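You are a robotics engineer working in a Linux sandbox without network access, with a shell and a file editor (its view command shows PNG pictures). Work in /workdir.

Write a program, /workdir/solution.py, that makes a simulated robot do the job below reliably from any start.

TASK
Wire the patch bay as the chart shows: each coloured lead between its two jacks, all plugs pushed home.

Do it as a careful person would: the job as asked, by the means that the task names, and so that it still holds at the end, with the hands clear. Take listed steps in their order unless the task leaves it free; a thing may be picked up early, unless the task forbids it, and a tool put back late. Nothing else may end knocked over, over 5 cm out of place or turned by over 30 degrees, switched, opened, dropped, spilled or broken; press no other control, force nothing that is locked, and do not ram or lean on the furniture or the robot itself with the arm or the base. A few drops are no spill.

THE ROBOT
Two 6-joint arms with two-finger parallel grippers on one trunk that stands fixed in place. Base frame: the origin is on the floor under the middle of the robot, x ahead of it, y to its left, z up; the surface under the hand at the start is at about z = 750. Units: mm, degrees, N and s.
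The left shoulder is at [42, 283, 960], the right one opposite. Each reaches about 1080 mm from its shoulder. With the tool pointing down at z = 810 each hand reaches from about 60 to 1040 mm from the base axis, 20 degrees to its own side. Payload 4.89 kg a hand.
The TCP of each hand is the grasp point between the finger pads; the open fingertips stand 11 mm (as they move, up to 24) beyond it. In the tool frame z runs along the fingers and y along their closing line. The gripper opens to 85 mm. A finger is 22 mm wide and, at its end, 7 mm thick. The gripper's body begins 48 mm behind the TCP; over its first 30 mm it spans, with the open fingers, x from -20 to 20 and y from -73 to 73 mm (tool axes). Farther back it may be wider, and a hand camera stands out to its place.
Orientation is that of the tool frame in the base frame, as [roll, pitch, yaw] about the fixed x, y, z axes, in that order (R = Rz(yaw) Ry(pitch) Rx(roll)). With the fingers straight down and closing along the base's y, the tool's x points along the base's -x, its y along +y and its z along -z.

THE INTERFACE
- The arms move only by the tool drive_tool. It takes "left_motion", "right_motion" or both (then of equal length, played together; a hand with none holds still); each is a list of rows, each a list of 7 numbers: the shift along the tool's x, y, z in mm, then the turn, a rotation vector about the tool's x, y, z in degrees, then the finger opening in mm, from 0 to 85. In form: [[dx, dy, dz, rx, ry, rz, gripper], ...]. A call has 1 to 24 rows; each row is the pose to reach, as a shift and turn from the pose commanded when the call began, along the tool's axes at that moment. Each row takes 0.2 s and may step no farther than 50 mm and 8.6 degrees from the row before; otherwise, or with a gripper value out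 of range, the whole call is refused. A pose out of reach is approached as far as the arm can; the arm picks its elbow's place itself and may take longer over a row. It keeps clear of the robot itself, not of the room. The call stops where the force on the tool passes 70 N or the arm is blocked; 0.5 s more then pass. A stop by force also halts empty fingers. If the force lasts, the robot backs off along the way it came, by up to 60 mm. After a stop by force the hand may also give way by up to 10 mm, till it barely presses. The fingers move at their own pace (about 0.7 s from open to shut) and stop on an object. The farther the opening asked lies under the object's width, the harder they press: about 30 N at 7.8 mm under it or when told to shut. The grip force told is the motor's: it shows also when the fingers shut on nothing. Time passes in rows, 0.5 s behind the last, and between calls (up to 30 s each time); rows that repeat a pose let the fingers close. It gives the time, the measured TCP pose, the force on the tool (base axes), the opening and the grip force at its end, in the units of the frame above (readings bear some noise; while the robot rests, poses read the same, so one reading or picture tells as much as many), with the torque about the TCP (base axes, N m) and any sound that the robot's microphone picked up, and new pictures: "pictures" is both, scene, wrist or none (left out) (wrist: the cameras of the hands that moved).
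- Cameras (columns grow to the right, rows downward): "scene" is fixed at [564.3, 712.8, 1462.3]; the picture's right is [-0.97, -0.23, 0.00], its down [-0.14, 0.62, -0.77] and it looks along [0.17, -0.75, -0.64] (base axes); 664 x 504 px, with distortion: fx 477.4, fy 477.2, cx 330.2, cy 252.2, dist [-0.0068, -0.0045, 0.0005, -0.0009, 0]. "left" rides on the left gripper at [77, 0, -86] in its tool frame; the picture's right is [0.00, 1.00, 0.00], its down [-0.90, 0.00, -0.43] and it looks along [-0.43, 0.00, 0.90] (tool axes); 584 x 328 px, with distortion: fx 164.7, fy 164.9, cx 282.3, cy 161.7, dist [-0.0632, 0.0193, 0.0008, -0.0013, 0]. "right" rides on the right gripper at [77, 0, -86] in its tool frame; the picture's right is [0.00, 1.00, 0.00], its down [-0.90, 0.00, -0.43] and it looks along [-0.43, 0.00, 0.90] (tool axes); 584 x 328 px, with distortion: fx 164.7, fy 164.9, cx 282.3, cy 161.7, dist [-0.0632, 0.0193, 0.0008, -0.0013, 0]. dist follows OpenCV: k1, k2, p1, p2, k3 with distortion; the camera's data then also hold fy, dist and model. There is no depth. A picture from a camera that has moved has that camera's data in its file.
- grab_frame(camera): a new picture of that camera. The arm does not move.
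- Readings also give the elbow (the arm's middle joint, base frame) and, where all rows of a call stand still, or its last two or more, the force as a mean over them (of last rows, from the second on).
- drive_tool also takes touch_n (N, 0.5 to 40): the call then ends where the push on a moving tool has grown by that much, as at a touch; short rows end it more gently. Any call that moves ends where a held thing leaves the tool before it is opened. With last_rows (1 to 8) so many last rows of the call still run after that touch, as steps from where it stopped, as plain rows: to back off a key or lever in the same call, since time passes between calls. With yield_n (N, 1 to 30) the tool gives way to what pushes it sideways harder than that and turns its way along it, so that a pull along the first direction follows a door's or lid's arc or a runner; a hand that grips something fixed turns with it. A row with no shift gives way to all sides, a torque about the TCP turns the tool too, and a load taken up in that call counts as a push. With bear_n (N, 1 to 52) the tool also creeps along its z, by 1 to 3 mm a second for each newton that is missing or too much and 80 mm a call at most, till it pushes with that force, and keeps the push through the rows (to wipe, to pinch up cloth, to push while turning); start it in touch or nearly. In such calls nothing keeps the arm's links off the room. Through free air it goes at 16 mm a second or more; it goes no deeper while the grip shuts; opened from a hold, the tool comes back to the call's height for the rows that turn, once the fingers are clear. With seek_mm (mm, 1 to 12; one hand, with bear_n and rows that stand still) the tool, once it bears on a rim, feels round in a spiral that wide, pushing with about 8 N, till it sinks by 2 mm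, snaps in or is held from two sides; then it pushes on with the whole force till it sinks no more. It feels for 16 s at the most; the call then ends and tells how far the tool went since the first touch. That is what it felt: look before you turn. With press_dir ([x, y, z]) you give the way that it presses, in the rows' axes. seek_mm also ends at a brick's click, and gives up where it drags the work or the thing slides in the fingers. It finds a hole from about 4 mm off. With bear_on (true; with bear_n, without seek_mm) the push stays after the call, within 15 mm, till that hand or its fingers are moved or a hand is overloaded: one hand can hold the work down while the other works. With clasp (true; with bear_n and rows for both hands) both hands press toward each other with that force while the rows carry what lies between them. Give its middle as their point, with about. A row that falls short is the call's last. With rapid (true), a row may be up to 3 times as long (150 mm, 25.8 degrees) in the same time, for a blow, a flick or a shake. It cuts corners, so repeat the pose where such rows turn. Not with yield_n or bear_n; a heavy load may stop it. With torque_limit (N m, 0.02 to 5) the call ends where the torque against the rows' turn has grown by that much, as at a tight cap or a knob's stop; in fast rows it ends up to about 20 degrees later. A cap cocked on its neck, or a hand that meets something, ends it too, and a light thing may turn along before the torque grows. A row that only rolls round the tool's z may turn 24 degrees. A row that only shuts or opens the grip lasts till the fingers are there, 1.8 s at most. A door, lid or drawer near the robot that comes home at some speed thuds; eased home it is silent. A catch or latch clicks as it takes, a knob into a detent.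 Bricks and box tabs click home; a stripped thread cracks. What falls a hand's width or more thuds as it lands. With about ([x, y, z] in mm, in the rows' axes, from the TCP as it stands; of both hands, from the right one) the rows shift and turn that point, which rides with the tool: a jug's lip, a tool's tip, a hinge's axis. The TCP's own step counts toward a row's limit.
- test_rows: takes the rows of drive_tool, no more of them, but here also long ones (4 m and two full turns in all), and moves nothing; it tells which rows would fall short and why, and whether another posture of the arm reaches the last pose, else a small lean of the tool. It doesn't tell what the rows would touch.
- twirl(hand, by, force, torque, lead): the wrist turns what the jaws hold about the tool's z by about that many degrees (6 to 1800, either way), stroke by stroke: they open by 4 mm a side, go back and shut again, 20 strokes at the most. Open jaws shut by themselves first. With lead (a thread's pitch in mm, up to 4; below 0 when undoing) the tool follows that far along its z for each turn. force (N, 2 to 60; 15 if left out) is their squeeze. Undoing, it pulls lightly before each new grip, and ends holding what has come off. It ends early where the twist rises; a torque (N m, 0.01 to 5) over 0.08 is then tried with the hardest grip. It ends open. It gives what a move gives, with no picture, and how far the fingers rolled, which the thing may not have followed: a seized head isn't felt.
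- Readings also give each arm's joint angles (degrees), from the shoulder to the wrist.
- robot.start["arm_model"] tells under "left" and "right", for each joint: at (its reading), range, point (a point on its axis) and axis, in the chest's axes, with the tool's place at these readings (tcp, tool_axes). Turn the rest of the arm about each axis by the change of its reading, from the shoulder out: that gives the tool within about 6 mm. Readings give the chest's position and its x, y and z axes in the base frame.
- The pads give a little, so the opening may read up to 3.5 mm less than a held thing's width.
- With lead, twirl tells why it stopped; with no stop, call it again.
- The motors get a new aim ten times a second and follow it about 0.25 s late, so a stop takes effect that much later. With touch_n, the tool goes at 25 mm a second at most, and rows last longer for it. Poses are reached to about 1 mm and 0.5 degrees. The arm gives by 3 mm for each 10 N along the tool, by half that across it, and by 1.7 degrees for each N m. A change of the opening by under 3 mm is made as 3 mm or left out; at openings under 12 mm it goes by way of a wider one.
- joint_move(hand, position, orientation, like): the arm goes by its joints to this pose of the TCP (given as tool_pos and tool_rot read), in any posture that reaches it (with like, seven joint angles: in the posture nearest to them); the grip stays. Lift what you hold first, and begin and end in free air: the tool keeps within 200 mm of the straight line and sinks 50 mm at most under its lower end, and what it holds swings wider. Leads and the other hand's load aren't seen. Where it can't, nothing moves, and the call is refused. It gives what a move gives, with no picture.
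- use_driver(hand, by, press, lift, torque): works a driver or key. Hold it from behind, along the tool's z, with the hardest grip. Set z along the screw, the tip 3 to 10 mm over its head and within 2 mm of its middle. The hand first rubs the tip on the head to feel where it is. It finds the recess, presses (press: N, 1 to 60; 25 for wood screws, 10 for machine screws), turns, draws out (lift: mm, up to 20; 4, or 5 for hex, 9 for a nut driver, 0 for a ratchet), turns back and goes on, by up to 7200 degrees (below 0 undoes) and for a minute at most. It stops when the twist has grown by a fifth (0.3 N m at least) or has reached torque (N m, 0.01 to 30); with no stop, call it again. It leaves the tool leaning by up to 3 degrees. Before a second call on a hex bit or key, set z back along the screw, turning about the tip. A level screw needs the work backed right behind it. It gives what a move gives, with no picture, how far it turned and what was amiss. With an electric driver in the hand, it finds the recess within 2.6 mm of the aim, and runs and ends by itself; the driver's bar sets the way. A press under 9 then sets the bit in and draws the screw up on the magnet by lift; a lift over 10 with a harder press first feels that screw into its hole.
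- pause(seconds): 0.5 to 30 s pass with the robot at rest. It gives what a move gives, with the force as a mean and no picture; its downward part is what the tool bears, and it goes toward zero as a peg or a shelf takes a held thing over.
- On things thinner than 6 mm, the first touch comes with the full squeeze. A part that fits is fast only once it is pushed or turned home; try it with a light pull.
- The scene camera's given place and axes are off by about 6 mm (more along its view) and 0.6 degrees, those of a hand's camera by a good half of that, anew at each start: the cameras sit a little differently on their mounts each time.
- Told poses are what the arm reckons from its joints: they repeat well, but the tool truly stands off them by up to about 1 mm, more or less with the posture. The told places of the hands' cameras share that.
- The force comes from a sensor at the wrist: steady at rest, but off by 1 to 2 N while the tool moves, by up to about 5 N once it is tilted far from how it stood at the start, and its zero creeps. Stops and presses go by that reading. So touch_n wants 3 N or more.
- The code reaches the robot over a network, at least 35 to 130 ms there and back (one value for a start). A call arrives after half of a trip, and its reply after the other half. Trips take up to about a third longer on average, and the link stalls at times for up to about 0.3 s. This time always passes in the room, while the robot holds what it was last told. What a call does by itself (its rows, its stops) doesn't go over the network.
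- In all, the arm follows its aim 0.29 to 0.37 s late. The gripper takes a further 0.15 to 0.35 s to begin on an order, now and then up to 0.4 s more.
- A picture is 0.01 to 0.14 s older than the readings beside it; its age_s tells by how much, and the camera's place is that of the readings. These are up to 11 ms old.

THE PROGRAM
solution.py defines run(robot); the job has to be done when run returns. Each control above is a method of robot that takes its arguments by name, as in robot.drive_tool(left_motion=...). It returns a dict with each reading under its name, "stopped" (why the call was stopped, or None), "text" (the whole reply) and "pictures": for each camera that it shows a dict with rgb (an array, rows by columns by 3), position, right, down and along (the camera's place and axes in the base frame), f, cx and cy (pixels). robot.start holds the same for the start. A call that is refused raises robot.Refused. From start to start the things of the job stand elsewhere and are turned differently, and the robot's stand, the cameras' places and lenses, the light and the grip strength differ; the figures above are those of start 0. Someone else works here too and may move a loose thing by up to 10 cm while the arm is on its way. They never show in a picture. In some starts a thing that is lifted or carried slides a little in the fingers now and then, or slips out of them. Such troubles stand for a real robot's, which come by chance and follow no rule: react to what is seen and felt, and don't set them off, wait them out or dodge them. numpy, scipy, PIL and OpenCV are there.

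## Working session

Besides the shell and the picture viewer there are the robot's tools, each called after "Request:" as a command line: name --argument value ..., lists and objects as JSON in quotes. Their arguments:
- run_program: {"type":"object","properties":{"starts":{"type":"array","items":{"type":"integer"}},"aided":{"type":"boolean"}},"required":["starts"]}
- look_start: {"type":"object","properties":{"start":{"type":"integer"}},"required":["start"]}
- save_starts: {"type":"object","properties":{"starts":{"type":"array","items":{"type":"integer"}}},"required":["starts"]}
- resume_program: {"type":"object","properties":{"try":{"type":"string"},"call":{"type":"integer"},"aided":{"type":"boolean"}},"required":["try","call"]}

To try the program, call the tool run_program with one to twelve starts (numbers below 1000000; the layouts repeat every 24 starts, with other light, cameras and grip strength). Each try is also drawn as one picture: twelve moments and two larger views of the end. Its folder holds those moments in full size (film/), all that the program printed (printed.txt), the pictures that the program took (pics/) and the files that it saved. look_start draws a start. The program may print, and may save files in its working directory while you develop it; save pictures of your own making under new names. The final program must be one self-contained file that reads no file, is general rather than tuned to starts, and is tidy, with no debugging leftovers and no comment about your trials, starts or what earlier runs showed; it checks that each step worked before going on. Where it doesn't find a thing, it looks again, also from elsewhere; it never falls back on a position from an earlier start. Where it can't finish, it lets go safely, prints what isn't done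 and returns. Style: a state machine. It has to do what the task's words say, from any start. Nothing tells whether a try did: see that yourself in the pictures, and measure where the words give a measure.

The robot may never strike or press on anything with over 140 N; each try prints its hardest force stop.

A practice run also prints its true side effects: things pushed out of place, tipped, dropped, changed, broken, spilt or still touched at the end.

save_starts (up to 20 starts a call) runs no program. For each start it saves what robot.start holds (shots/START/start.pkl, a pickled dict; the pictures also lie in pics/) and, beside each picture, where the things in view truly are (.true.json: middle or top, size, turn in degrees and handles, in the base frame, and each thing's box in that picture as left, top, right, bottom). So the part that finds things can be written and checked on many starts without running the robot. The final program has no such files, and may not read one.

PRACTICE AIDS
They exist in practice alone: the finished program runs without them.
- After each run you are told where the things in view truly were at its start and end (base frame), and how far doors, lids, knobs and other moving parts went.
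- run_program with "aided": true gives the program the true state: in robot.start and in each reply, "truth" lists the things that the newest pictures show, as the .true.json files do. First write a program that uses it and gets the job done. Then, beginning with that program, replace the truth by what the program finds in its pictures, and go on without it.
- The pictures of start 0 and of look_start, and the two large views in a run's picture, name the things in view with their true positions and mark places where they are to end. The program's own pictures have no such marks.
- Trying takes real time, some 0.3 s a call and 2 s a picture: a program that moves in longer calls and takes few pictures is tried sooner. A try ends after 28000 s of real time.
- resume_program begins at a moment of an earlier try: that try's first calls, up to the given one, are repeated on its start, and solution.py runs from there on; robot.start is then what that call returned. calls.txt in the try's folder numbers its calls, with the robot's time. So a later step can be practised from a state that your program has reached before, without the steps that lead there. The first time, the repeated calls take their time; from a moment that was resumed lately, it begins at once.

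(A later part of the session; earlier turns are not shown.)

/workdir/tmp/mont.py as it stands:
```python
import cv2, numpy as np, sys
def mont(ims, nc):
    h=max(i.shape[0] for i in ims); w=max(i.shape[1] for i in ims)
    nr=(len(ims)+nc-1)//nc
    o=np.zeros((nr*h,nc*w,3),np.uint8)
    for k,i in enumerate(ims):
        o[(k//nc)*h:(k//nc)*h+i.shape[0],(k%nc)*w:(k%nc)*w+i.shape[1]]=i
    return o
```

```bash
cd /workdir
cat > lib0.py <<'E'
import numpy as np, cv2, pickle, os, time
from scipy.spatial.transform import Rotation as Rot
def rpy(r): return Rot.from_euler('xyz', r, degrees=True).as_matrix()
def unit(v): v=np.asarray(v,float); return v/np.linalg.norm(v)
def frame(z, x):
    z=unit(z); x=np.asarray(x,float); x=unit(x-z*(x@z)); return np.c_[x,np.cross(z,x),z]
class Bot:
    def __init__(s, robot):
        s.r=robot; s.last=robot.start; s.grip={h:min(85.,robot.start[h+'_gripper_width']) for h in('left','right')}; s.n=0; s.log=[]
    def pose(s,h): return np.array(s.last[h+'_tool_pos']), rpy(s.last[h+'_tool_rot'])
    def rows(s,h,p,R,g,step=45,dstep=8):
        p0,R0=s.pose(h); d=R0.T@(np.asarray(p,float)-p0); w=Rot.from_matrix(R0.T@R).as_rotvec(degrees=True)
        n=int(max(1,np.ceil(np.linalg.norm(d)/step),np.ceil(np.linalg.norm(w)/dstep)))
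        return [[*map(float,d*k/n),*map(float,w*k/n),float(g)] for k in range(1,n+1)]
    def drive(s,**kw):
        s.last=s.r.drive_tool(**kw); return s.last
    def move(s,h,p,R=None,g=None,step=45,dstep=8,hold=0,**kw):
        if R is None: R=s.pose(h)[1]
        if g is not None: s.grip[h]=g
        for _ in range(6):
            rows=s.rows(h,p,R,s.grip[h],step,dstep); rows+= [rows[-1]]*hold
            o=s.drive(**{h+'_motion':rows[:24]},pictures='none',**kw)
            if o['stopped'] or len(rows)<=24: break
        q,Q=s.pose(h)
        print('move',h,np.round(p,1),'err',np.round(q-p,1),round(Rot.from_matrix(Q.T@R).magnitude()*57.3,1),'F',o[h+'_ft_force'],'w',o[h+'_gripper_width'],o[h+'_grasp_force'],o['stopped'])
        return o
    def snap(s,cam,name):
        o=s.r.grab_frame(camera=cam); pic=o['pictures'][cam]
        d=dict(pic); d['state']={k:v for k,v in s.last.items() if k not in('pictures','text')}; d['truth']=o.get('truth')
        pickle.dump(d,open(f'{name}.pkl','wb')); cv2.imwrite(f'{name}.png',pic['rgb'][...,::-1]); return pic
E
cat > solution.py <<'E'
import sys, os
print(os.getcwd(), os.listdir('.'), os.path.exists('/workdir/lib0.py'))
sys.path.insert(0,'/workdir')
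from lib0 import *
def run(robot):
    b=Bot(robot)
    print(robot.start.get('truth'))
    o=robot.grab_frame(camera='left'); print([k for k in o], o['text'])
    R=frame([0.43,0,-0.9],[1,0,0])
    Rd=frame([-0.43,0,-0.9],[-1,0,0])
    # camera looking straight down
    def campose(c,R): return np.array(c)-R@np.array([77,0,-86.])
    b.move('left',campose([810,210,950],Rd),Rd); b.snap('left','a0')
    print(b.last['text'])
    b.move('left',campose([810,210,900],Rd),Rd); b.snap('left','a1')
    b.move('left',campose([830,0,1000],Rd),Rd); b.snap('left','a2')
    b.move('left',campose([830,-60,940],Rd),Rd); b.snap('left','a3')
    b.move('left',campose([830,-140,940],Rd),Rd); b.snap('left','a4')
    b.snap('scene','a5')
E
```

```text
(no output)
```

Request:
run_program --starts '[1]' --aided true

```text
start 1: the program ran to its end; ended at 8 s after 12 calls; force stops 0; side effects: none; picture: runs/003_start1/film.png
truly, at the start (base frame, mm): red lead middle [651.0, 119.0, 762.0]; red plug middle [690.0, 203.0, 757.0], turned 144.0 degrees; red plug middle [722.0, 180.0, 757.0], turned 144.0 degrees; blue lead middle [916.0, -446.0, 754.0]; blue plug middle [1007.0, -470.0, 757.0], turned 59.0 degrees; blue plug middle [989.0, -506.0, 757.0], turned 64.0 degrees; yellow lead middle [807.0, -459.0, 762.0]; yellow plug middle [897.0, -435.0, 757.0], turned 117.0 degrees; yellow plug middle [900.0, -475.0, 757.0], turned 85.0 degrees; green lead middle [919.0, 322.0, 762.0]; green plug middle [837.0, 286.0, 757.0], turned -77.0 degrees; green plug middle [828.0, 298.0, 757.0], turned -63.0 degrees; white lead middle [895.0, 188.0, 762.0]; white plug middle [803.0, 191.0, 757.0], turned -103.0 degrees; white plug middle [811.0, 230.0, 757.0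], turned -103.0 degrees; purple lead middle [671.0, -344.0, 762.0]
truly, at the end (base frame, mm): red lead middle [651.0, 119.0, 762.0]; red plug middle [690.0, 203.0, 757.0], turned 144.0 degrees; red plug middle [722.0, 180.0, 757.0], turned 144.0 degrees; blue lead middle [916.0, -446.0, 754.0]; blue plug middle [1007.0, -470.0, 757.0], turned 59.0 degrees; blue plug middle [989.0, -506.0, 757.0], turned 64.0 degrees; yellow lead middle [807.0, -459.0, 762.0]; yellow plug middle [897.0, -435.0, 757.0], turned 117.0 degrees; yellow plug middle [900.0, -475.0, 757.0], turned 85.0 degrees; green lead middle [919.0, 322.0, 762.0]; green plug middle [837.0, 286.0, 757.0], turned -77.0 degrees; green plug middle [828.0, 298.0, 757.0], turned -63.0 degrees; white lead middle [895.0, 188.0, 762.0]; white plug middle [803.0, 191.0, 757.0], turned -103.0 degrees; white plug middle [811.0, 230.0, 757.0], turned -103.0 degrees; purple lead middle [671.0, -344.0, 762.0]
 [919.0, 322.0, 762.0], 'corners': [[960.0, 344.0, 774.0], [859.0, 315.0, 757.0], [871.0, 294.0, 757.0], [966.0, 327.0, 760.0]], 'top_z': 778.0}, {'name': 'green plug', 'centre': [837.0, 286.0, 757.0], 'size': [14.0, 14.0, 74.0], 'yaw': -77.0, 'tilt': 90, 'foot_top_z': [749.0, 765.0]}, {'name': 'green plug', 'centre': [828.0, 298.0, 757.0], 'size': [14.0, 14.0, 74.0], 'yaw': -63.0, 'tilt': 90, 'foot_top_z': [749.0, 765.0]}, {'name': 'white lead', 'centre': [895.0, 188.0, 762.0], 'corners': [[845.0, 223.0, 757.0], [837.0, 183.0, 757.0], [937.0, 166.0, 760.0], [940.0, 189.0, 776.0]], 'top_z': 778.0}, {'name': 'white plug', 'centre': [803.0, 191.0, 757.0], 'size': [14.0, 14.0, 74.0], 'yaw': -103.0, 'tilt': 90, 'foot_top_z': [749.0, 765.0]}, {'name': 'white plug', 'centre': [811.0, 230.0, 757.0], 'size': [14.0, 14.0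, 74.0], 'yaw': -103.0, 'tilt': 90, 'foot_top_z': [749.0, 765.0]}, {'name': 'purple lead', 'centre': [671.0, -344.0, 762.0], 'corners': [[635.0, -317.0, 758.0], [626.0, -336.0, 774.0], [719.0, -382.0, 757.0], [730.0, -344.0, 757.0]], 'top_z': 778.0}]
['stopped', 'text', 'taken', 'truth', 'pictures'] taken
move left [842.4 210.  839.2] err [-4.5 -0.7  2.6] 0.7 F [-0.9, 0.2, 0.0] w 85.3 0.1 None
time_s: 2.8
left_tool_pos: [837.9, 209.3, 841.8]
left_tool_rot: [179.9, -24.9, 179.9]
left_ft_force: [-0.9, 0.2, 0.0]
left_ft_torque: [-0.04, -0.11, 0.03]
left_gripper_width: 85.3
left_grasp_force: 0.1
left_joint angles: [5.0, 79.0, 0.0, 1.9, 56.0, 88.0, 4.4]
left_elbow: [475.1, 377.2, 1040.9]
left hand out of reach, approached as far as the arm can: row 9 (row 9: joint 3 at its end (1 is at the shoulder); short by 6.0 mm and 0.0 degrees)
right_tool_pos: [613.5, -383.3, 1040.3]
right_tool_rot: [-179.9, 0.0, 180.0]
right_ft_force: [-0.1, 0.4, 0.1]
right_ft_torque: [-0.04, 0.0, 0.0]
right_gripper_width: 85.3
right_grasp_force: 0.1
right_joint angles: [-10.1, 7.9, 0.0, 96.6, 104.6, 90.1, -10.1]
right_elbow: [118.9, -423.1, 1381.0]
left joints allow a turn about the tool's z of: [180.0, -170.0]
chest position: [0.0, 0.2, 959.9]
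chest axes: [[1.0, 0.0, -0.0001], [0.0, 1.0, 0.0], [0.0001, 0.0, 1.0]]
move left [842.4 210.  789.2] err [-0.8 -0.3  0.7] 0.1 F [-1.0, -0.2, 0.5] w 85.3 0.0 None
move left [862.4   0.  889.2] err [-21.  201.4 -95.4] 0.3 F [-0.7, 0.0, 0.2] w 85.3 0.0 None
move left [862.4 -60.  829.2] err [-22.7 251.  -33.9] 0.5 F [-0.5, 1.0, 0.2] w 85.3 0.0 None
move left [ 862.4 -140.   829.2] err [-23.1 321.  -33.4] 1.0 F [-0.6, 1.5, 0.3] w 85.3 0.0 None
```

```bash
cd /workdir; ls -R runs/003_start1 | head -40; head -c 300 runs/003_start1/printed.txt; cat runs/003_start1/calls.txt | cut -c1-200
```

```text
runs/003_start1:
a0.pkl
a0.png
a1.pkl
a1.png
a2.pkl
a2.png
a3.pkl
a3.png
a4.pkl
a4.png
a5.pkl
a5.png
calls.txt
film
film.png
pics
printed.txt
solution.py

runs/003_start1/film:
00_0s.png
01_0s.png
02_5s.png
03_5s.png
04_5s.png
05_5s.png
06_8s.png
07_8s.png
08_8s.png
09_8s.png
10_8s.png
11_8s.png

runs/003_start1/pics:
000_left.json
000_left.png
000_right.json
000_right.png
000_scene.json
/workdir/runs/003_start1 ['.link', 'solution.py', 'printed.txt', 'pics'] True
[{'name': 'red lead', 'centre': [651.0, 119.0, 762.0], 'corners': [[670.0, 175.0, 757.0], [615.0, 93.0, 759.0], [634.0, 81.0, 775.0], [702.0, 152.0, 757.0]], 'top_z': 777.0}, {'name': 'red plug', 'centre': [690.0, 203.0, 71 0.1 s grab_frame
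2 2.8 s drive_tool
3 2.9 s grab_frame
4 4.2 s drive_tool
5 4.3 s grab_frame
6 5.3 s drive_tool
7 5.5 s grab_frame
8 6.5 s drive_tool
9 6.6 s grab_frame
10 7.7 s drive_tool
11 7.8 s grab_frame
12 8.0 s grab_frame
```

View /workdir/runs/003_start1/film.png

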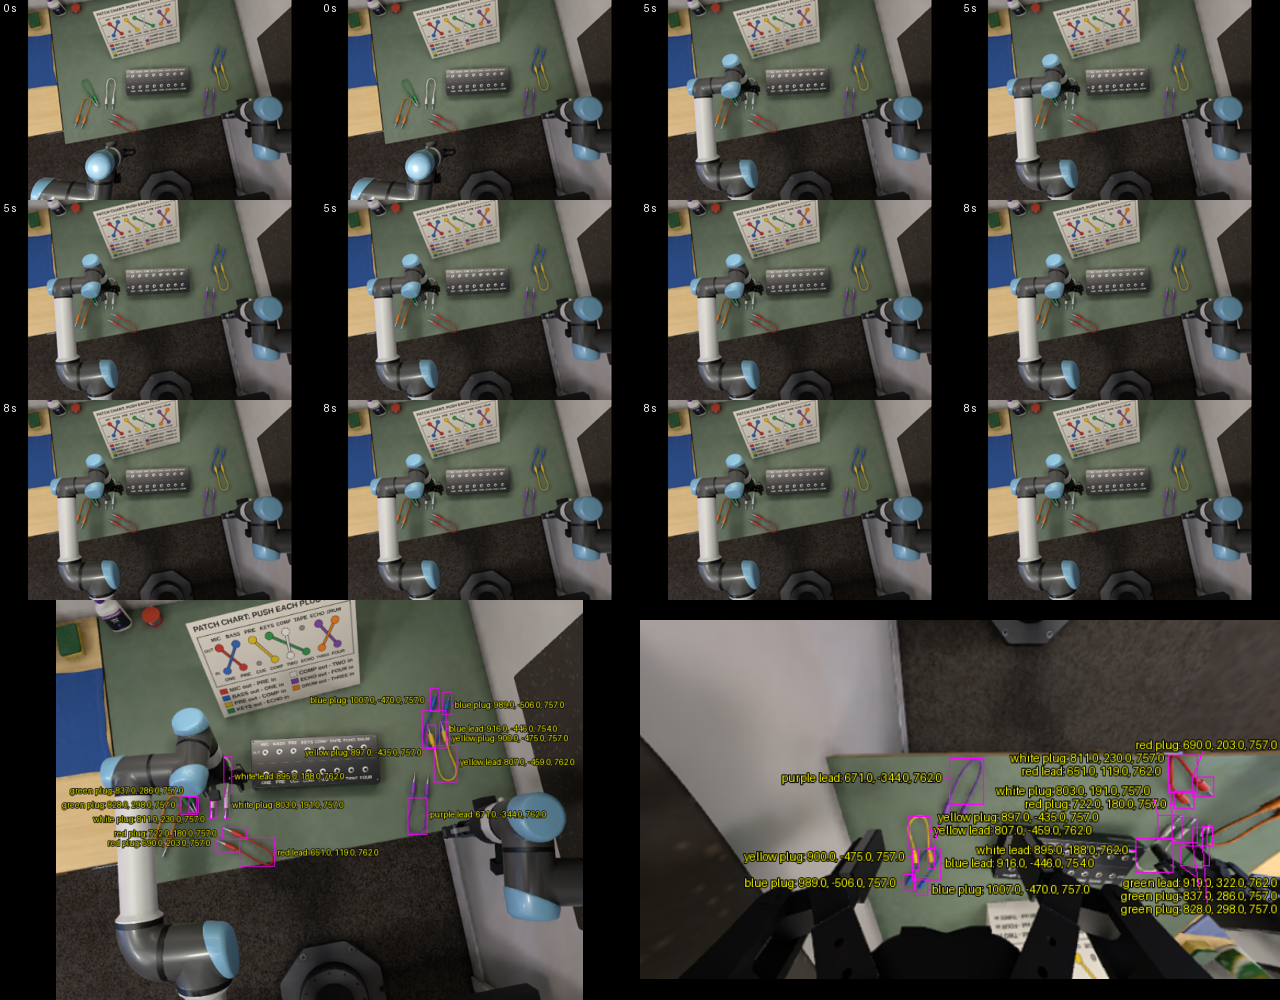

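```bash
cd /workdir; python3 -c "
import sys; sys.path.insert(0,'tmp')
from mont import *
ims=[cv2.resize(cv2.imread(f'runs/003_start1/a{k}.png'),None,fx=2,fy=2,interpolation=cv2.INTER_CUBIC) for k in (0,1)]
cv2.imwrite('tmp/v.png',mont(ims,1))
"
```

```text
(no output)
```

View /workdir/tmp/v.png

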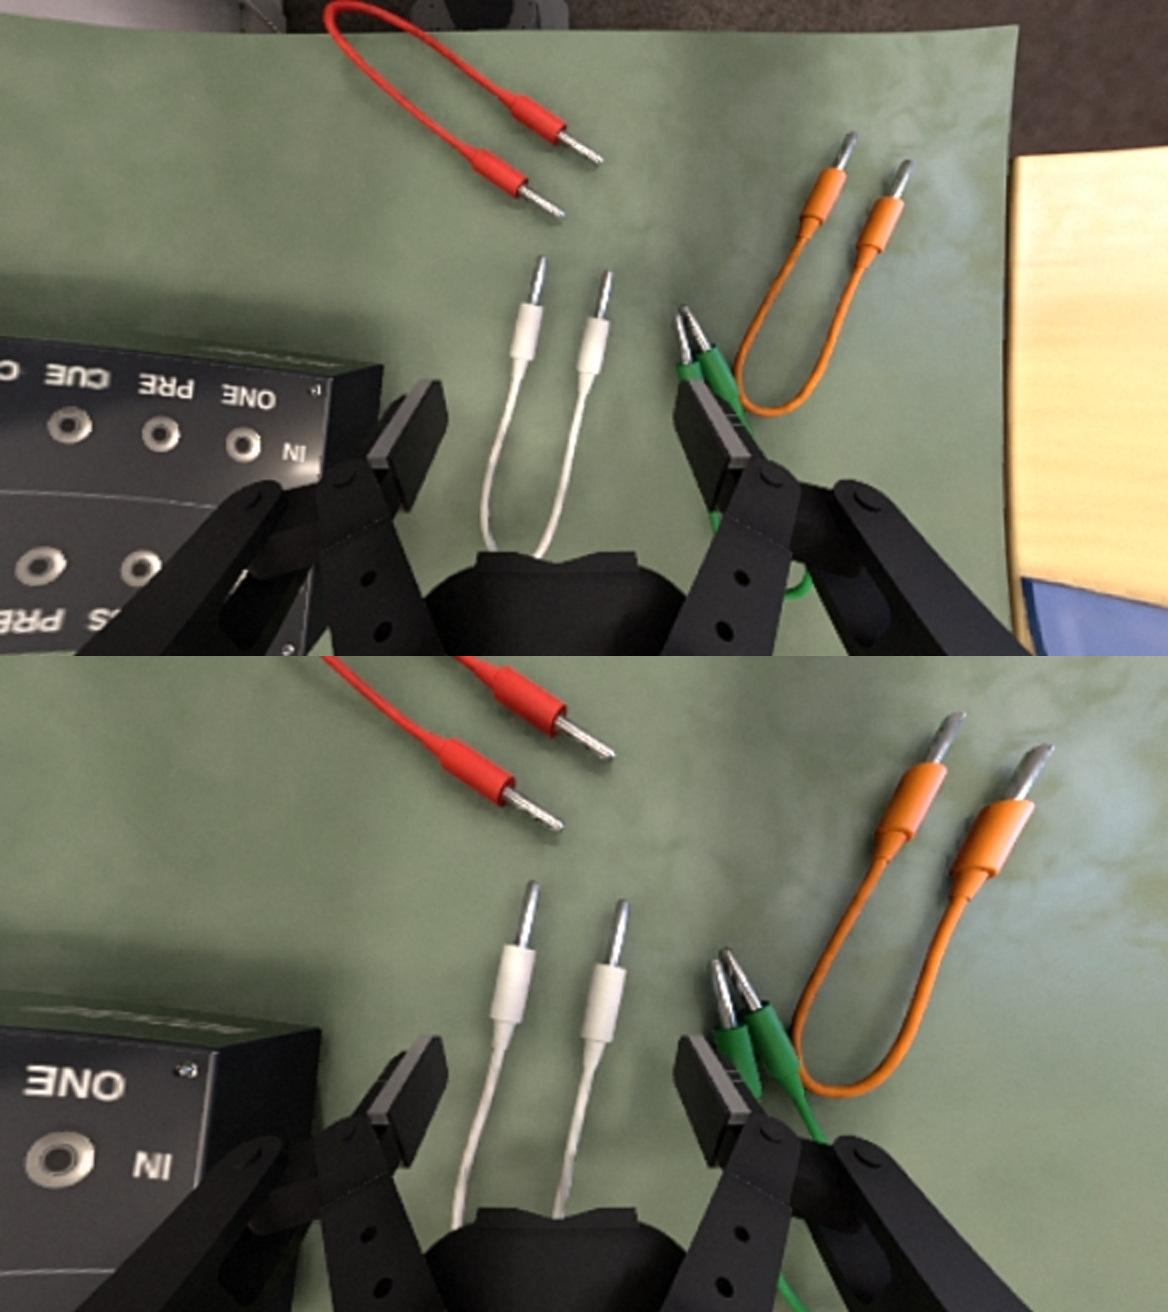

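```bash
cd /workdir; cat > kin.py <<'E'
import numpy as np
from scipy.spatial.transform import Rotation as Rot
def unit(v): v=np.asarray(v,float); return v/np.linalg.norm(v)
def turn(axis, deg):
    x,y,z=axis; K=np.array([[0,-z,y],[z,0,-x],[-y,x,0]]); a=np.radians(deg)
    return np.eye(3)+np.sin(a)*K+(1-np.cos(a))*K@K
class Kin:
    def __init__(s, start, h):
        m=start['arm_model'][h]; C=np.array(start['chest axes']).T; c=np.array(start['chest position'])
        k=[i for i in range(7) if np.linalg.norm(m['axis'][i])>.5]; s.k=k
        s.at=np.array(m['at'])[k]; s.lim=np.array(m['range'])[k]
        s.pt=np.array(m['point'])[k]@C.T+c; s.ax=np.array([unit(C@m['axis'][i]) for i in k])
        s.p0=C@m['tcp']+c; s.R0=C@np.array(m['tool_axes']).T
    def chain(s,q):
        R=np.eye(3); t=np.zeros(3); P=[];A=[]
        for i in range(6):
            P.append(R@s.pt[i]+t); A.append(R@s.ax[i])
            T=turn(s.ax[i],q[i]-s.at[i]); t=t+R@(s.pt[i]-T@s.pt[i]); R=R@T
        return R@s.p0+t,R@s.R0,np.array(P),np.array(A)
    def fk(s,q): return s.chain(q)[:2]
    def ik(s,p,R,q=None):
        q=np.array(s.at if q is None else q,float)
        for it in range(60):
            a,B,P,A=s.chain(q); e=np.r_[(p-a)/300,Rot.from_matrix(R@B.T).as_rotvec()]
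            if np.linalg.norm(e)<1e-5: break
            J=np.r_[np.cross(A,a-P).T/300,A.T]; d=np.linalg.solve(J.T@J+1e-4*np.eye(6),J.T@e)
            d*=min(1,.4/np.abs(d).max()); q+=np.degrees(d); q[2]=max(q[2],3); q[4]=np.clip(q[4],5,175)
        else: return None
        q[5]=(q[5]+180)%360-180
        if (q<s.lim[:,0]).any() or (q>s.lim[:,1]).any(): return None
        return q
E
cat >> lib0.py <<'E'
from kin import Kin
def _q(s,h): return np.array(s.last[h+'_joint angles'])[s.kin[h].k]
def _go(s,h,p,R,g=None,**kw):
    if not hasattr(s,'kin'): s.kin={k:Kin(s.r.start,k) for k in('left','right')}
    K=s.kin[h]; q0=_q(s,h); q1=K.ik(np.array(p,float),R)
    if q1 is None: print('NO IK',h,p); return None
    if g is not None: s.grip[h]=g
    p0=s.pose(h)[0]; n=200
    poses=[(p0+(np.array(p)-p0)*t,K.fk(q0+(q1-q0)*t)[1]) for t in np.linspace(0,1,n+1)]
    way=[];last=poses[0]
    for i in range(1,n+1):
        if i==n or np.linalg.norm(poses[i+1][0]-last[0])>40 or Rot.from_matrix(last[1].T@poses[i+1][1]).magnitude()>np.radians(7.5):
            last=poses[i]; way.append(last)
    while way:
        a,A=s.pose(h); rows=[]
        for (c,C) in way[:18]: rows.append([*map(float,A.T@(c-a)),*map(float,Rot.from_matrix(A.T@C).as_rotvec(degrees=True)),float(s.grip[h])])
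        way=way[18:]
        o=s.drive(**{h+'_motion':rows},pictures='none',**kw)
        if o['stopped']: break
    q,Q=s.pose(h)
    print('go',h,np.round(p,1),'q',np.round(q1),'err',np.round(q-p,1),round(Rot.from_matrix(Q.T@R).magnitude()*57.3,1),'F',o[h+'_ft_force'],o['stopped'])
    return o
Bot.go=_go
def plugs(truth,col):
    out=[]
    for t in truth:
        if t['name']==col+' plug':
            y=np.radians(t['yaw']); ti=np.radians(t['tilt'])
            out.append((np.array(t['centre']),np.array([np.sin(y)*np.sin(ti),-np.cos(y)*np.sin(ti),np.cos(ti)])))
    return out
def look(c,target,side):
    """tool pose with camera at c looking at target; side ~ tool x direction"""
    a=unit(np.array(target,float)-c); u=np.array(side,float); u=unit(u-a*(u@a))
    z=.903*a+.43*u; x=.903*u-.43*a; R=np.c_[x,np.cross(z,x),z]
    return np.array(c)-R@np.array([77,0,-86.]),R
E
python3 -c "
from lib0 import *
import json
s=pickle.load(open('shots/1/start.pkl','rb'))
K=Kin(s,'left'); print(K.fk([5.0, 79.0, 1.9, 56.0, 88.0, 4.4]))
for st in (14,):
  d=json.load(open(f'shots/{st}/pics/000_scene.true.json'))['things']
  for c in ('red','blue','yellow','green','white'): print(c,plugs(d,c))
# jack positions from a0/a1 triangulation
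def ray(p,uv):
    Km=np.array([[p['f'],0,p['cx']],[0,p['fy'],p['cy']],[0,0,1]])
    n=cv2.undistortPoints(np.array([[uv]],float),Km,np.array(p['dist']))[0,0]
    return p['position'],unit(n[0]*p['right']+n[1]*p['down']+p['along'])
a0=pickle.load(open('runs/003_start1/a0.pkl','rb'));a1=pickle.load(open('runs/003_start1/a1.pkl','rb'))
def tri(rs):
    A=sum(np.eye(3)-np.outer(d,d) for o,d in rs); return np.linalg.solve(A,sum((np.eye(3)-np.outer(d,d))@o for o,d in rs))
print(tri([ray(a0,(121.5,222)),ray(a1,(29.5,251.5))]))
for uv in [(121.5,222),(80,217),(34,212),(70,284),(20,282.5)]:
    o,d=ray(a0,uv); print(o+d*(795-o[2])/d[2])
for uv in [(266.5,112.5),(258.5,145),(252,182),(249,194),(250,163),(263,163)]:
    o,d=ray(a1,uv); print(o+d*(757-o[2])/d[2])
"

```

```text
(array([837.60098437, 209.23014301, 841.42777375]), array([[-9.06498321e-01,  2.95136378e-03, -4.22199483e-01],
       [ 2.32153142e-03,  9.99995333e-01,  2.00600632e-03],
       [ 4.22203380e-01,  8.38424659e-04, -9.06500890e-01]]))
red [(array([643., 201., 757.]), array([1.90808995e-01, 9.81627183e-01, 6.12323400e-17])), (array([682., 194., 757.]), array([1.90808995e-01, 9.81627183e-01, 6.12323400e-17]))]
blue [(array([ 967., -580.,  757.]), array([ 9.20504853e-01, -3.90731128e-01,  6.12323400e-17])), (array([ 952., -617.,  757.]), array([ 9.27183855e-01, -3.74606593e-01,  6.12323400e-17]))]
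yellow [(array([ 791., -490.,  757.]), array([ 9.99847695e-01, -1.74524064e-02,  6.12323400e-17])), (array([ 792., -530.,  757.]), array([ 9.99847695e-01, -1.74524064e-02,  6.12323400e-17]))]
green [(array([790., 235., 757.]), array([-9.99847695e-01,  1.74524064e-02,  6.12323400e-17])), (array([790., 275., 757.]), array([-9.99847695e-01,  1.74524064e-02,  6.12323400e-17]))]
white [(array([779., 131., 757.]), array([-9.96194698e-01,  8.71557427e-02,  6.12323400e-17])), (array([782., 170., 757.]), array([-9.96194698e-01,  8.71557427e-02,  6.12323400e-17]))]
[862.50749143  57.95612764 803.02605089]
[865.34377483  49.67490715 795.        ]
[860.41030314   7.67469799 795.        ]
[854.49352263 -34.40725689 795.        ]
[ 9.26628712e+02 -6.41641230e-01  7.95000000e+02]
[921.26357386 -42.12249061 795.        ]
[765.65607861 196.8991932  757.        ]
[794.22111126 189.9564872  757.        ]
[826.52071313 184.25784448 757.        ]
[837.04532026 181.58930489 757.        ]
[809.92792656 182.52561856 757.        ]
[809.93057248 193.9015214  757.        ]
```

```bash
cd /workdir; cat > solution.py <<'E'
import sys, os
sys.path.insert(0,'/workdir')
from lib0 import *
Z=np.array([0,0,1.])
def run(robot):
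    b=Bot(robot); t0=time.time()
    c,a=plugs(robot.start['truth'],'red')[0]; print(c,a)
    th=np.radians(50)
    R=frame(a*np.sin(th)-Z*np.cos(th), a*np.cos(th)+Z*np.sin(th))
    corner=c-9*a; corner[2]=751.5
    p=corner-R@np.array([-11,0,23.7])
    b.go('right',*look([600,-150,1000],[820,-130,800],[-1,0,0])); b.snap('right','bay0')
    b.go('right',*look([780,-130,1020],[830,-130,800],[-1,0,0])); b.snap('right','bay1')
    b.go('right',*look([780,-220,960],[830,-220,800],[-1,0,0])); b.snap('right','bay2')
    b.go('right',*look([780,-60,960],[830,-60,800],[-1,0,0])); b.snap('right','bay3')
    b.go('right',*look([560,-200,980],[680,100,880],[0,0,1]))
    b.go('left',p+[0,0,120],R,g=30); b.snap('left','l0')
    b.move('left',p+[0,0,15],R); b.snap('left','l1')
    b.move('left',p-[0,0,5],R,touch_n=4); b.snap('left','l2')
    b.move('left',p,R,g=0,hold=5); b.snap('left','l3'); print(b.last['text'])
    b.move('left',p+[0,0,100],R,step=25); b.snap('left','l4');b.snap('right','r4')
    lean=unit([-.2,1,0]); L=np.pi/2-th
    R2=frame(-lean*np.sin(L)-Z*np.cos(L), lean*np.cos(L)-Z*np.sin(L))
    b.go('left',[680,120,1000],R2); b.snap('left','l5');b.snap('right','r5'); b.snap('scene','s5')
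    b.go('left',[680,120,1150],R2); b.snap('left','l6');b.snap('right','r6'); b.snap('scene','s6')
    robot.pause(seconds=3);b.snap('right','r7')
    print(time.time()-t0)
E
cat > tmp/v.py <<'E'
import sys; sys.path.insert(0,'/workdir/tmp')
from mont import *
import glob
run=glob.glob('/workdir/runs/'+sys.argv[1]+'*')[0]; nc=int(sys.argv[2]); sc=float(sys.argv[3])
ims=[]
for n in sys.argv[4:]:
  for f in sorted(glob.glob(f'{run}/{n}.png')):
    i=cv2.resize(cv2.imread(f),None,fx=sc,fy=sc,interpolation=cv2.INTER_CUBIC if sc>1 else cv2.INTER_AREA); cv2.putText(i,f.split('/')[-1][:-4],(5,18),0,0.6,(0,255,255),2); ims.append(i)
cv2.imwrite('/workdir/tmp/v.png',mont(ims,nc))
E
```

```text
(no output)
```

Request:
run_program --starts '[14]' --aided true

```text
start 14: the program ran to its end; ended at 28 s after 29 calls; force stops 0; side effects: red patch a is still touched; picture: runs/004_start14/film.png
truly, at the start (base frame, mm): red lead middle [644.0, 108.0, 762.0]; red plug middle [643.0, 201.0, 757.0], turned 169.0 degrees; red plug middle [682.0, 194.0, 757.0], turned 169.0 degrees; blue lead middle [875.0, -563.0, 762.0]; blue plug middle [967.0, -580.0, 757.0], turned 67.0 degrees; blue plug middle [952.0, -617.0, 757.0], turned 68.0 degrees; yellow lead middle [700.0, -507.0, 762.0]; yellow plug middle [791.0, -490.0, 757.0], turned 89.0 degrees; yellow plug middle [792.0, -530.0, 757.0], turned 89.0 degrees; green lead middle [882.0, 253.0, 762.0]; green plug middle [790.0, 235.0, 757.0], turned -91.0 degrees; green plug middle [790.0, 275.0, 757.0], turned -91.0 degrees; white lead middle [872.0, 140.0, 762.0]; white plug middle [779.0, 131.0, 757.0], turned -95.0 degrees; white plug middle [782.0, 170.0, 757.0], turned -95.0 degrees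; purple lead middle [628.0, -338.0, 762.0]
truly, at the end (base frame, mm): red lead middle [720.0, 124.0, 1190.0]; red plug middle [684.0, 103.0, 1129.0], turned -88.0 degrees; red plug middle [719.0, 125.0, 1079.0], turned -85.0 degrees; blue lead middle [875.0, -563.0, 762.0]; blue plug middle [967.0, -580.0, 757.0], turned 67.0 degrees; blue plug middle [952.0, -617.0, 757.0], turned 68.0 degrees; yellow lead middle [700.0, -507.0, 762.0]; yellow plug middle [791.0, -490.0, 757.0], turned 89.0 degrees; yellow plug middle [792.0, -530.0, 757.0], turned 89.0 degrees; green lead middle [882.0, 253.0, 762.0]; green plug middle [790.0, 235.0, 757.0], turned -91.0 degrees; green plug middle [790.0, 275.0, 757.0], turned -91.0 degrees; white lead middle [872.0, 140.0, 762.0]; white plug middle [779.0, 131.0, 757.0], turned -95.0 degrees; white plug middle [782.0, 170.0, 757.0], turned -95.0 degrees; purple lead middle [628.0, -338.0, 762.0]
[643. 201. 757.] [1.90808995e-01 9.81627183e-01 6.12323400e-17]
go right [ 703.7 -145.   949.6] q [ 12.  24.  99. 146.  89.  13.] err [-0.  -0.2  0.1] 0.2 F [-0.9, -1.3, -0.1] None
go right [ 836.3 -130.   919.2] q [11. 63. 23. 74. 88. 10.] err [-0.4  0.  -0.4] 0.3 F [0.1, 0.1, -0.2] None
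go right [ 844.1 -220.   864. ] q [ 5. 55. 47. 94. 89.  5.] err [0.1 0.  1.2] 0.1 F [0.1, 0.2, 0.1] None
go right [844.1 -60.  864. ] q [15. 68. 23. 83. 88. 15.] err [-0.2 -0.2 -1. ] 0.4 F [0.6, -0.4, -0.2] None
NO IK right [ 595.72486634 -110.68783416  916.15496587]
go left [639.2 181.3 895.2] q [ 26.  37.  87. 106. 138. -67.] err [ 0.1  0.1 -0.2] 0.2 F [3.8, 0.7, -0.2] None
move left [639.2 181.3 790.2] err [ 0.3 -0.1  0.7] 0.2 F [3.8, 0.6, 0.0] w 30.0 0.1 None
move left [639.2 181.3 770.2] err [ 0.3 -0.2  3.4] 0.2 F [3.1, 1.6, 1.1] w 30.5 0.3 stopped in row 1 (left hand): the force on the tool changed by as much as was asked; the commanded pose now lies on the row's line, as far along as the tool got
move left [639.2 181.3 775.2] err [-0.1  0.2 -0.2] 0.3 F [3.3, 1.2, -0.2] w 13.7 28.0 None
time_s: 17.2
left_tool_pos: [639.1, 181.5, 775.0]
left_tool_rot: [179.6, -50.1, 79.2]
left_ft_force: [3.3, 1.2, -0.2]
left_mean force: [3.54, 1.21, -0.24]
left_ft_torque: [-0.12, 0.27, 0.35]
left_gripper_width: 13.7
left_grasp_force: 28.0
left_joint angles: [26.5, 47.3, 0.0, 90.1, 119.9, 137.7, -66.7]
left_elbow: [336.0, 274.0, 1247.9]
right_tool_pos: [844.1, -60.2, 863.2]
right_tool_rot: [-179.8, -8.3, -179.8]
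right_ft_force: [0.3, 0.0, -0.1]
right_mean force: [0.2, -0.11, 0.01]
right_ft_torque: [-0.02, 0.04, 0.0]
right_gripper_width: 85.1
right_grasp_force: 0.1
right_joint angles: [15.2, 67.9, 0.0, 22.6, 82.4, 88.1, 14.8]
right_elbow: [438.1, -310.2, 1120.0]
left joints allow a turn about the tool's z of: [100.0, -240.0]
chest position: [0.1, -0.0, 960.0]
chest axes: [[1.0, 0.0, 0.0], [0.0, 1.0, 0.0], [0.0, 0.0, 1.0]]
move left [639.2 181.3 875.2] err [-0.6  0.4  0. ] 0.4 F [4.1, 1.2, -0.8] w 13.7 27.9 None
go left [ 680  120 1000] q [  1.  21.  98. 129.  51. -74.] err [0.7 0.9 0.9] 0.2 F [-5.1, -0.4, 1.4] None
go left [ 680  120 1150] q [  1.  14.  84. 108.  51. -74.] err [-0.1  0.2 -1.2] 0.2 F [-4.9, -0.7, 1.2] None
24.139031410217285
```

```bash
cd /workdir; python3 tmp/v.py 004 3 1 'l?' 'r?' 'bay[01]'
```

```text
(no output)
```

View /workdir/tmp/v.png

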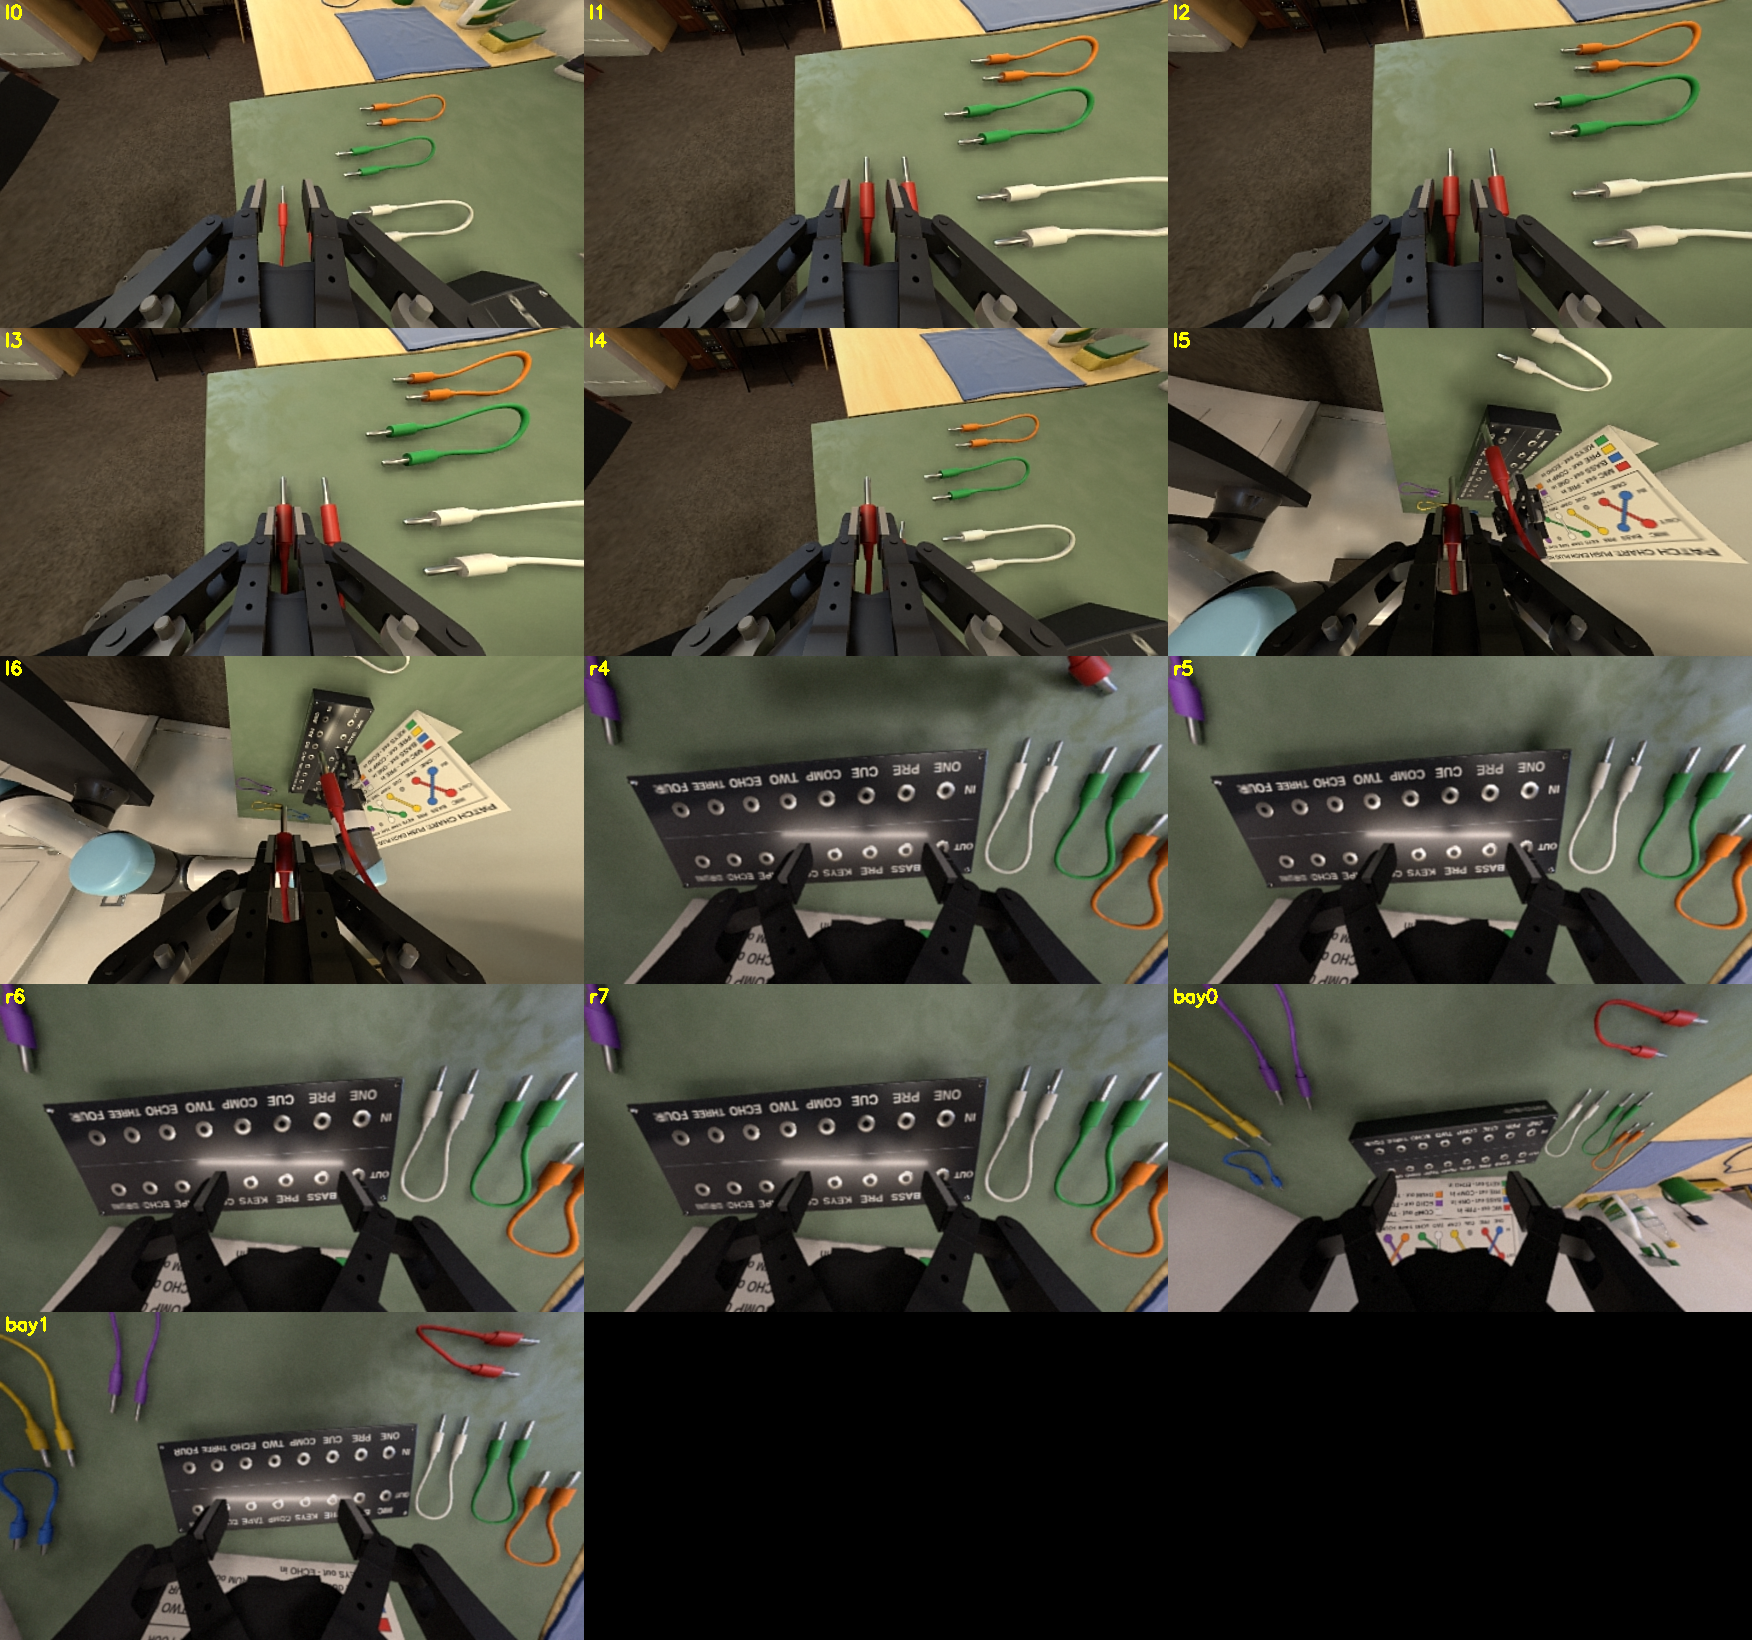

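```bash
cd /workdir; cat >> lib0.py <<'E'
def ray(p,uv):
    Km=np.array([[p['f'],0,p['cx']],[0,p['fy'],p['cy']],[0,0,1]])
    n=cv2.undistortPointsIter(np.array([[uv]],float),Km,np.array(p['dist'],float),None,None,(3,50,1e-9))[0,0]
    return p['position'],unit(n[0]*p['right']+n[1]*p['down']+p['along'])
def tri(rs):
    A=sum(np.eye(3)-np.outer(d,d) for o,d in rs); return np.linalg.solve(A,sum((np.eye(3)-np.outer(d,d))@o for o,d in rs))
def ld(run,n):
    import glob
    return pickle.load(open(glob.glob(f'/workdir/runs/{run}*')[0]+f'/{n}.pkl','rb'))
def proj(p,X):
    X=np.asarray(X,float)-p['position']; z=X@p['along']; x=X@p['right']/z; y=X@p['down']/z
    k1,k2,p1,p2,k3=p['dist']; r=x*x+y*y; s=1+k1*r+k2*r*r
    return np.stack([p['f']*(x*s+2*p1*x*y+p2*(r+2*x*x))+p['cx'],p['fy']*(y*s+p1*(r+2*y*y)+2*p2*x*y)+p['cy']],-1)
def ortho(p,z,x0,x1,y0,y1,res=1.):
    xs=np.arange(x1,x0,-res); ys=np.arange(y1,y0,-res)
    X=np.stack([*np.meshgrid(xs,ys,indexing='ij'),np.full((len(xs),len(ys)),z)],-1)
    uv=proj(p,X).astype(np.float32)
    return cv2.remap(p['rgb'][...,::-1],uv[...,0],uv[...,1],cv2.INTER_CUBIC)
E
python3 -c "
from lib0 import *
import sys; sys.path.insert(0,'tmp')
from mont import *
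ims=[ortho(ld('004',f'bay{k}'),803,720,940,-320,100,.5) for k in (1,2,3)]
for k in (5,6):
    i=cv2.imread(f'runs/004_start14/s{k}.png')[150:370,50:470]; ims.append(cv2.resize(i,None,fx=2,fy=2))
cv2.imwrite('tmp/v.png',mont(ims,2))
for n in ('l3','l4','l5','l6'):
    print([t for t in ld('004',n)['truth'] if 'red' in t['name']])
"
```

```text
[{'name': 'red lead', 'centre': [644.0, 108.0, 762.0], 'corners': [[636.0, 167.0, 757.0], [624.0, 69.0, 758.0], [646.0, 66.0, 775.0], [676.0, 160.0, 757.0]], 'top_z': 778.0}, {'name': 'red plug', 'centre': [643.0, 201.0, 757.0], 'size': [14.0, 14.0, 74.0], 'yaw': 169.0, 'tilt': 90, 'foot_top_z': [749.0, 766.0]}, {'name': 'red plug', 'centre': [682.0, 194.0, 757.0], 'size': [14.0, 14.0, 74.0], 'yaw': 169.0, 'tilt': 90, 'foot_top_z': [749.0, 765.0]}]
[{'name': 'red lead', 'centre': [638.0, 107.0, 814.0], 'corners': [[636.0, 167.0, 858.0], [615.0, 77.0, 822.0], [644.0, 68.0, 811.0], [669.0, 147.0, 763.0]], 'top_z': 858.0}, {'name': 'red plug', 'centre': [642.0, 202.0, 858.0], 'size': [14.0, 14.0, 74.0], 'yaw': 169.0, 'tilt': 90, 'foot_top_z': [850.0, 866.0]}, {'name': 'red plug', 'centre': [684.0, 178.0, 758.0], 'size': [14.0, 14.0, 74.0], 'yaw': 160.0, 'tilt': 81, 'foot_top_z': [743.0, 773.0]}]
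[{'name': 'red lead', 'centre': [720.0, 126.0, 1041.0], 'corners': [[742.0, 149.0, 1057.0], [684.0, 103.0, 1015.0], [684.0, 103.0, 1015.0], [742.0, 149.0, 1063.0]], 'top_z': 1085.0}, {'name': 'red plug', 'centre': [684.0, 104.0, 981.0], 'size': [14.0, 14.0, 74.0], 'yaw': -88.0, 'tilt': 1, 'foot_top_z': [943.0, 1018.0]}, {'name': 'red plug', 'centre': [719.0, 126.0, 931.0], 'size': [14.0, 14.0, 74.0], 'yaw': -85.0, 'tilt': 11, 'foot_top_z': [893.0, 969.0]}]
[{'name': 'red lead', 'centre': [721.0, 125.0, 1188.0], 'corners': [[743.0, 148.0, 1203.0], [684.0, 103.0, 1164.0], [684.0, 103.0, 1164.0], [743.0, 148.0, 1209.0]], 'top_z': 1231.0}, {'name': 'red plug', 'centre': [683.0, 103.0, 1129.0], 'size': [14.0, 14.0, 74.0], 'yaw': -88.0, 'tilt': 1, 'foot_top_z': [1092.0, 1166.0]}, {'name': 'red plug', 'centre': [721.0, 127.0, 1077.0], 'size': [14.0, 14.0, 74.0], 'yaw': -85.0, 'tilt': 11, 'foot_top_z': [1039.0, 1115.0]}]
```

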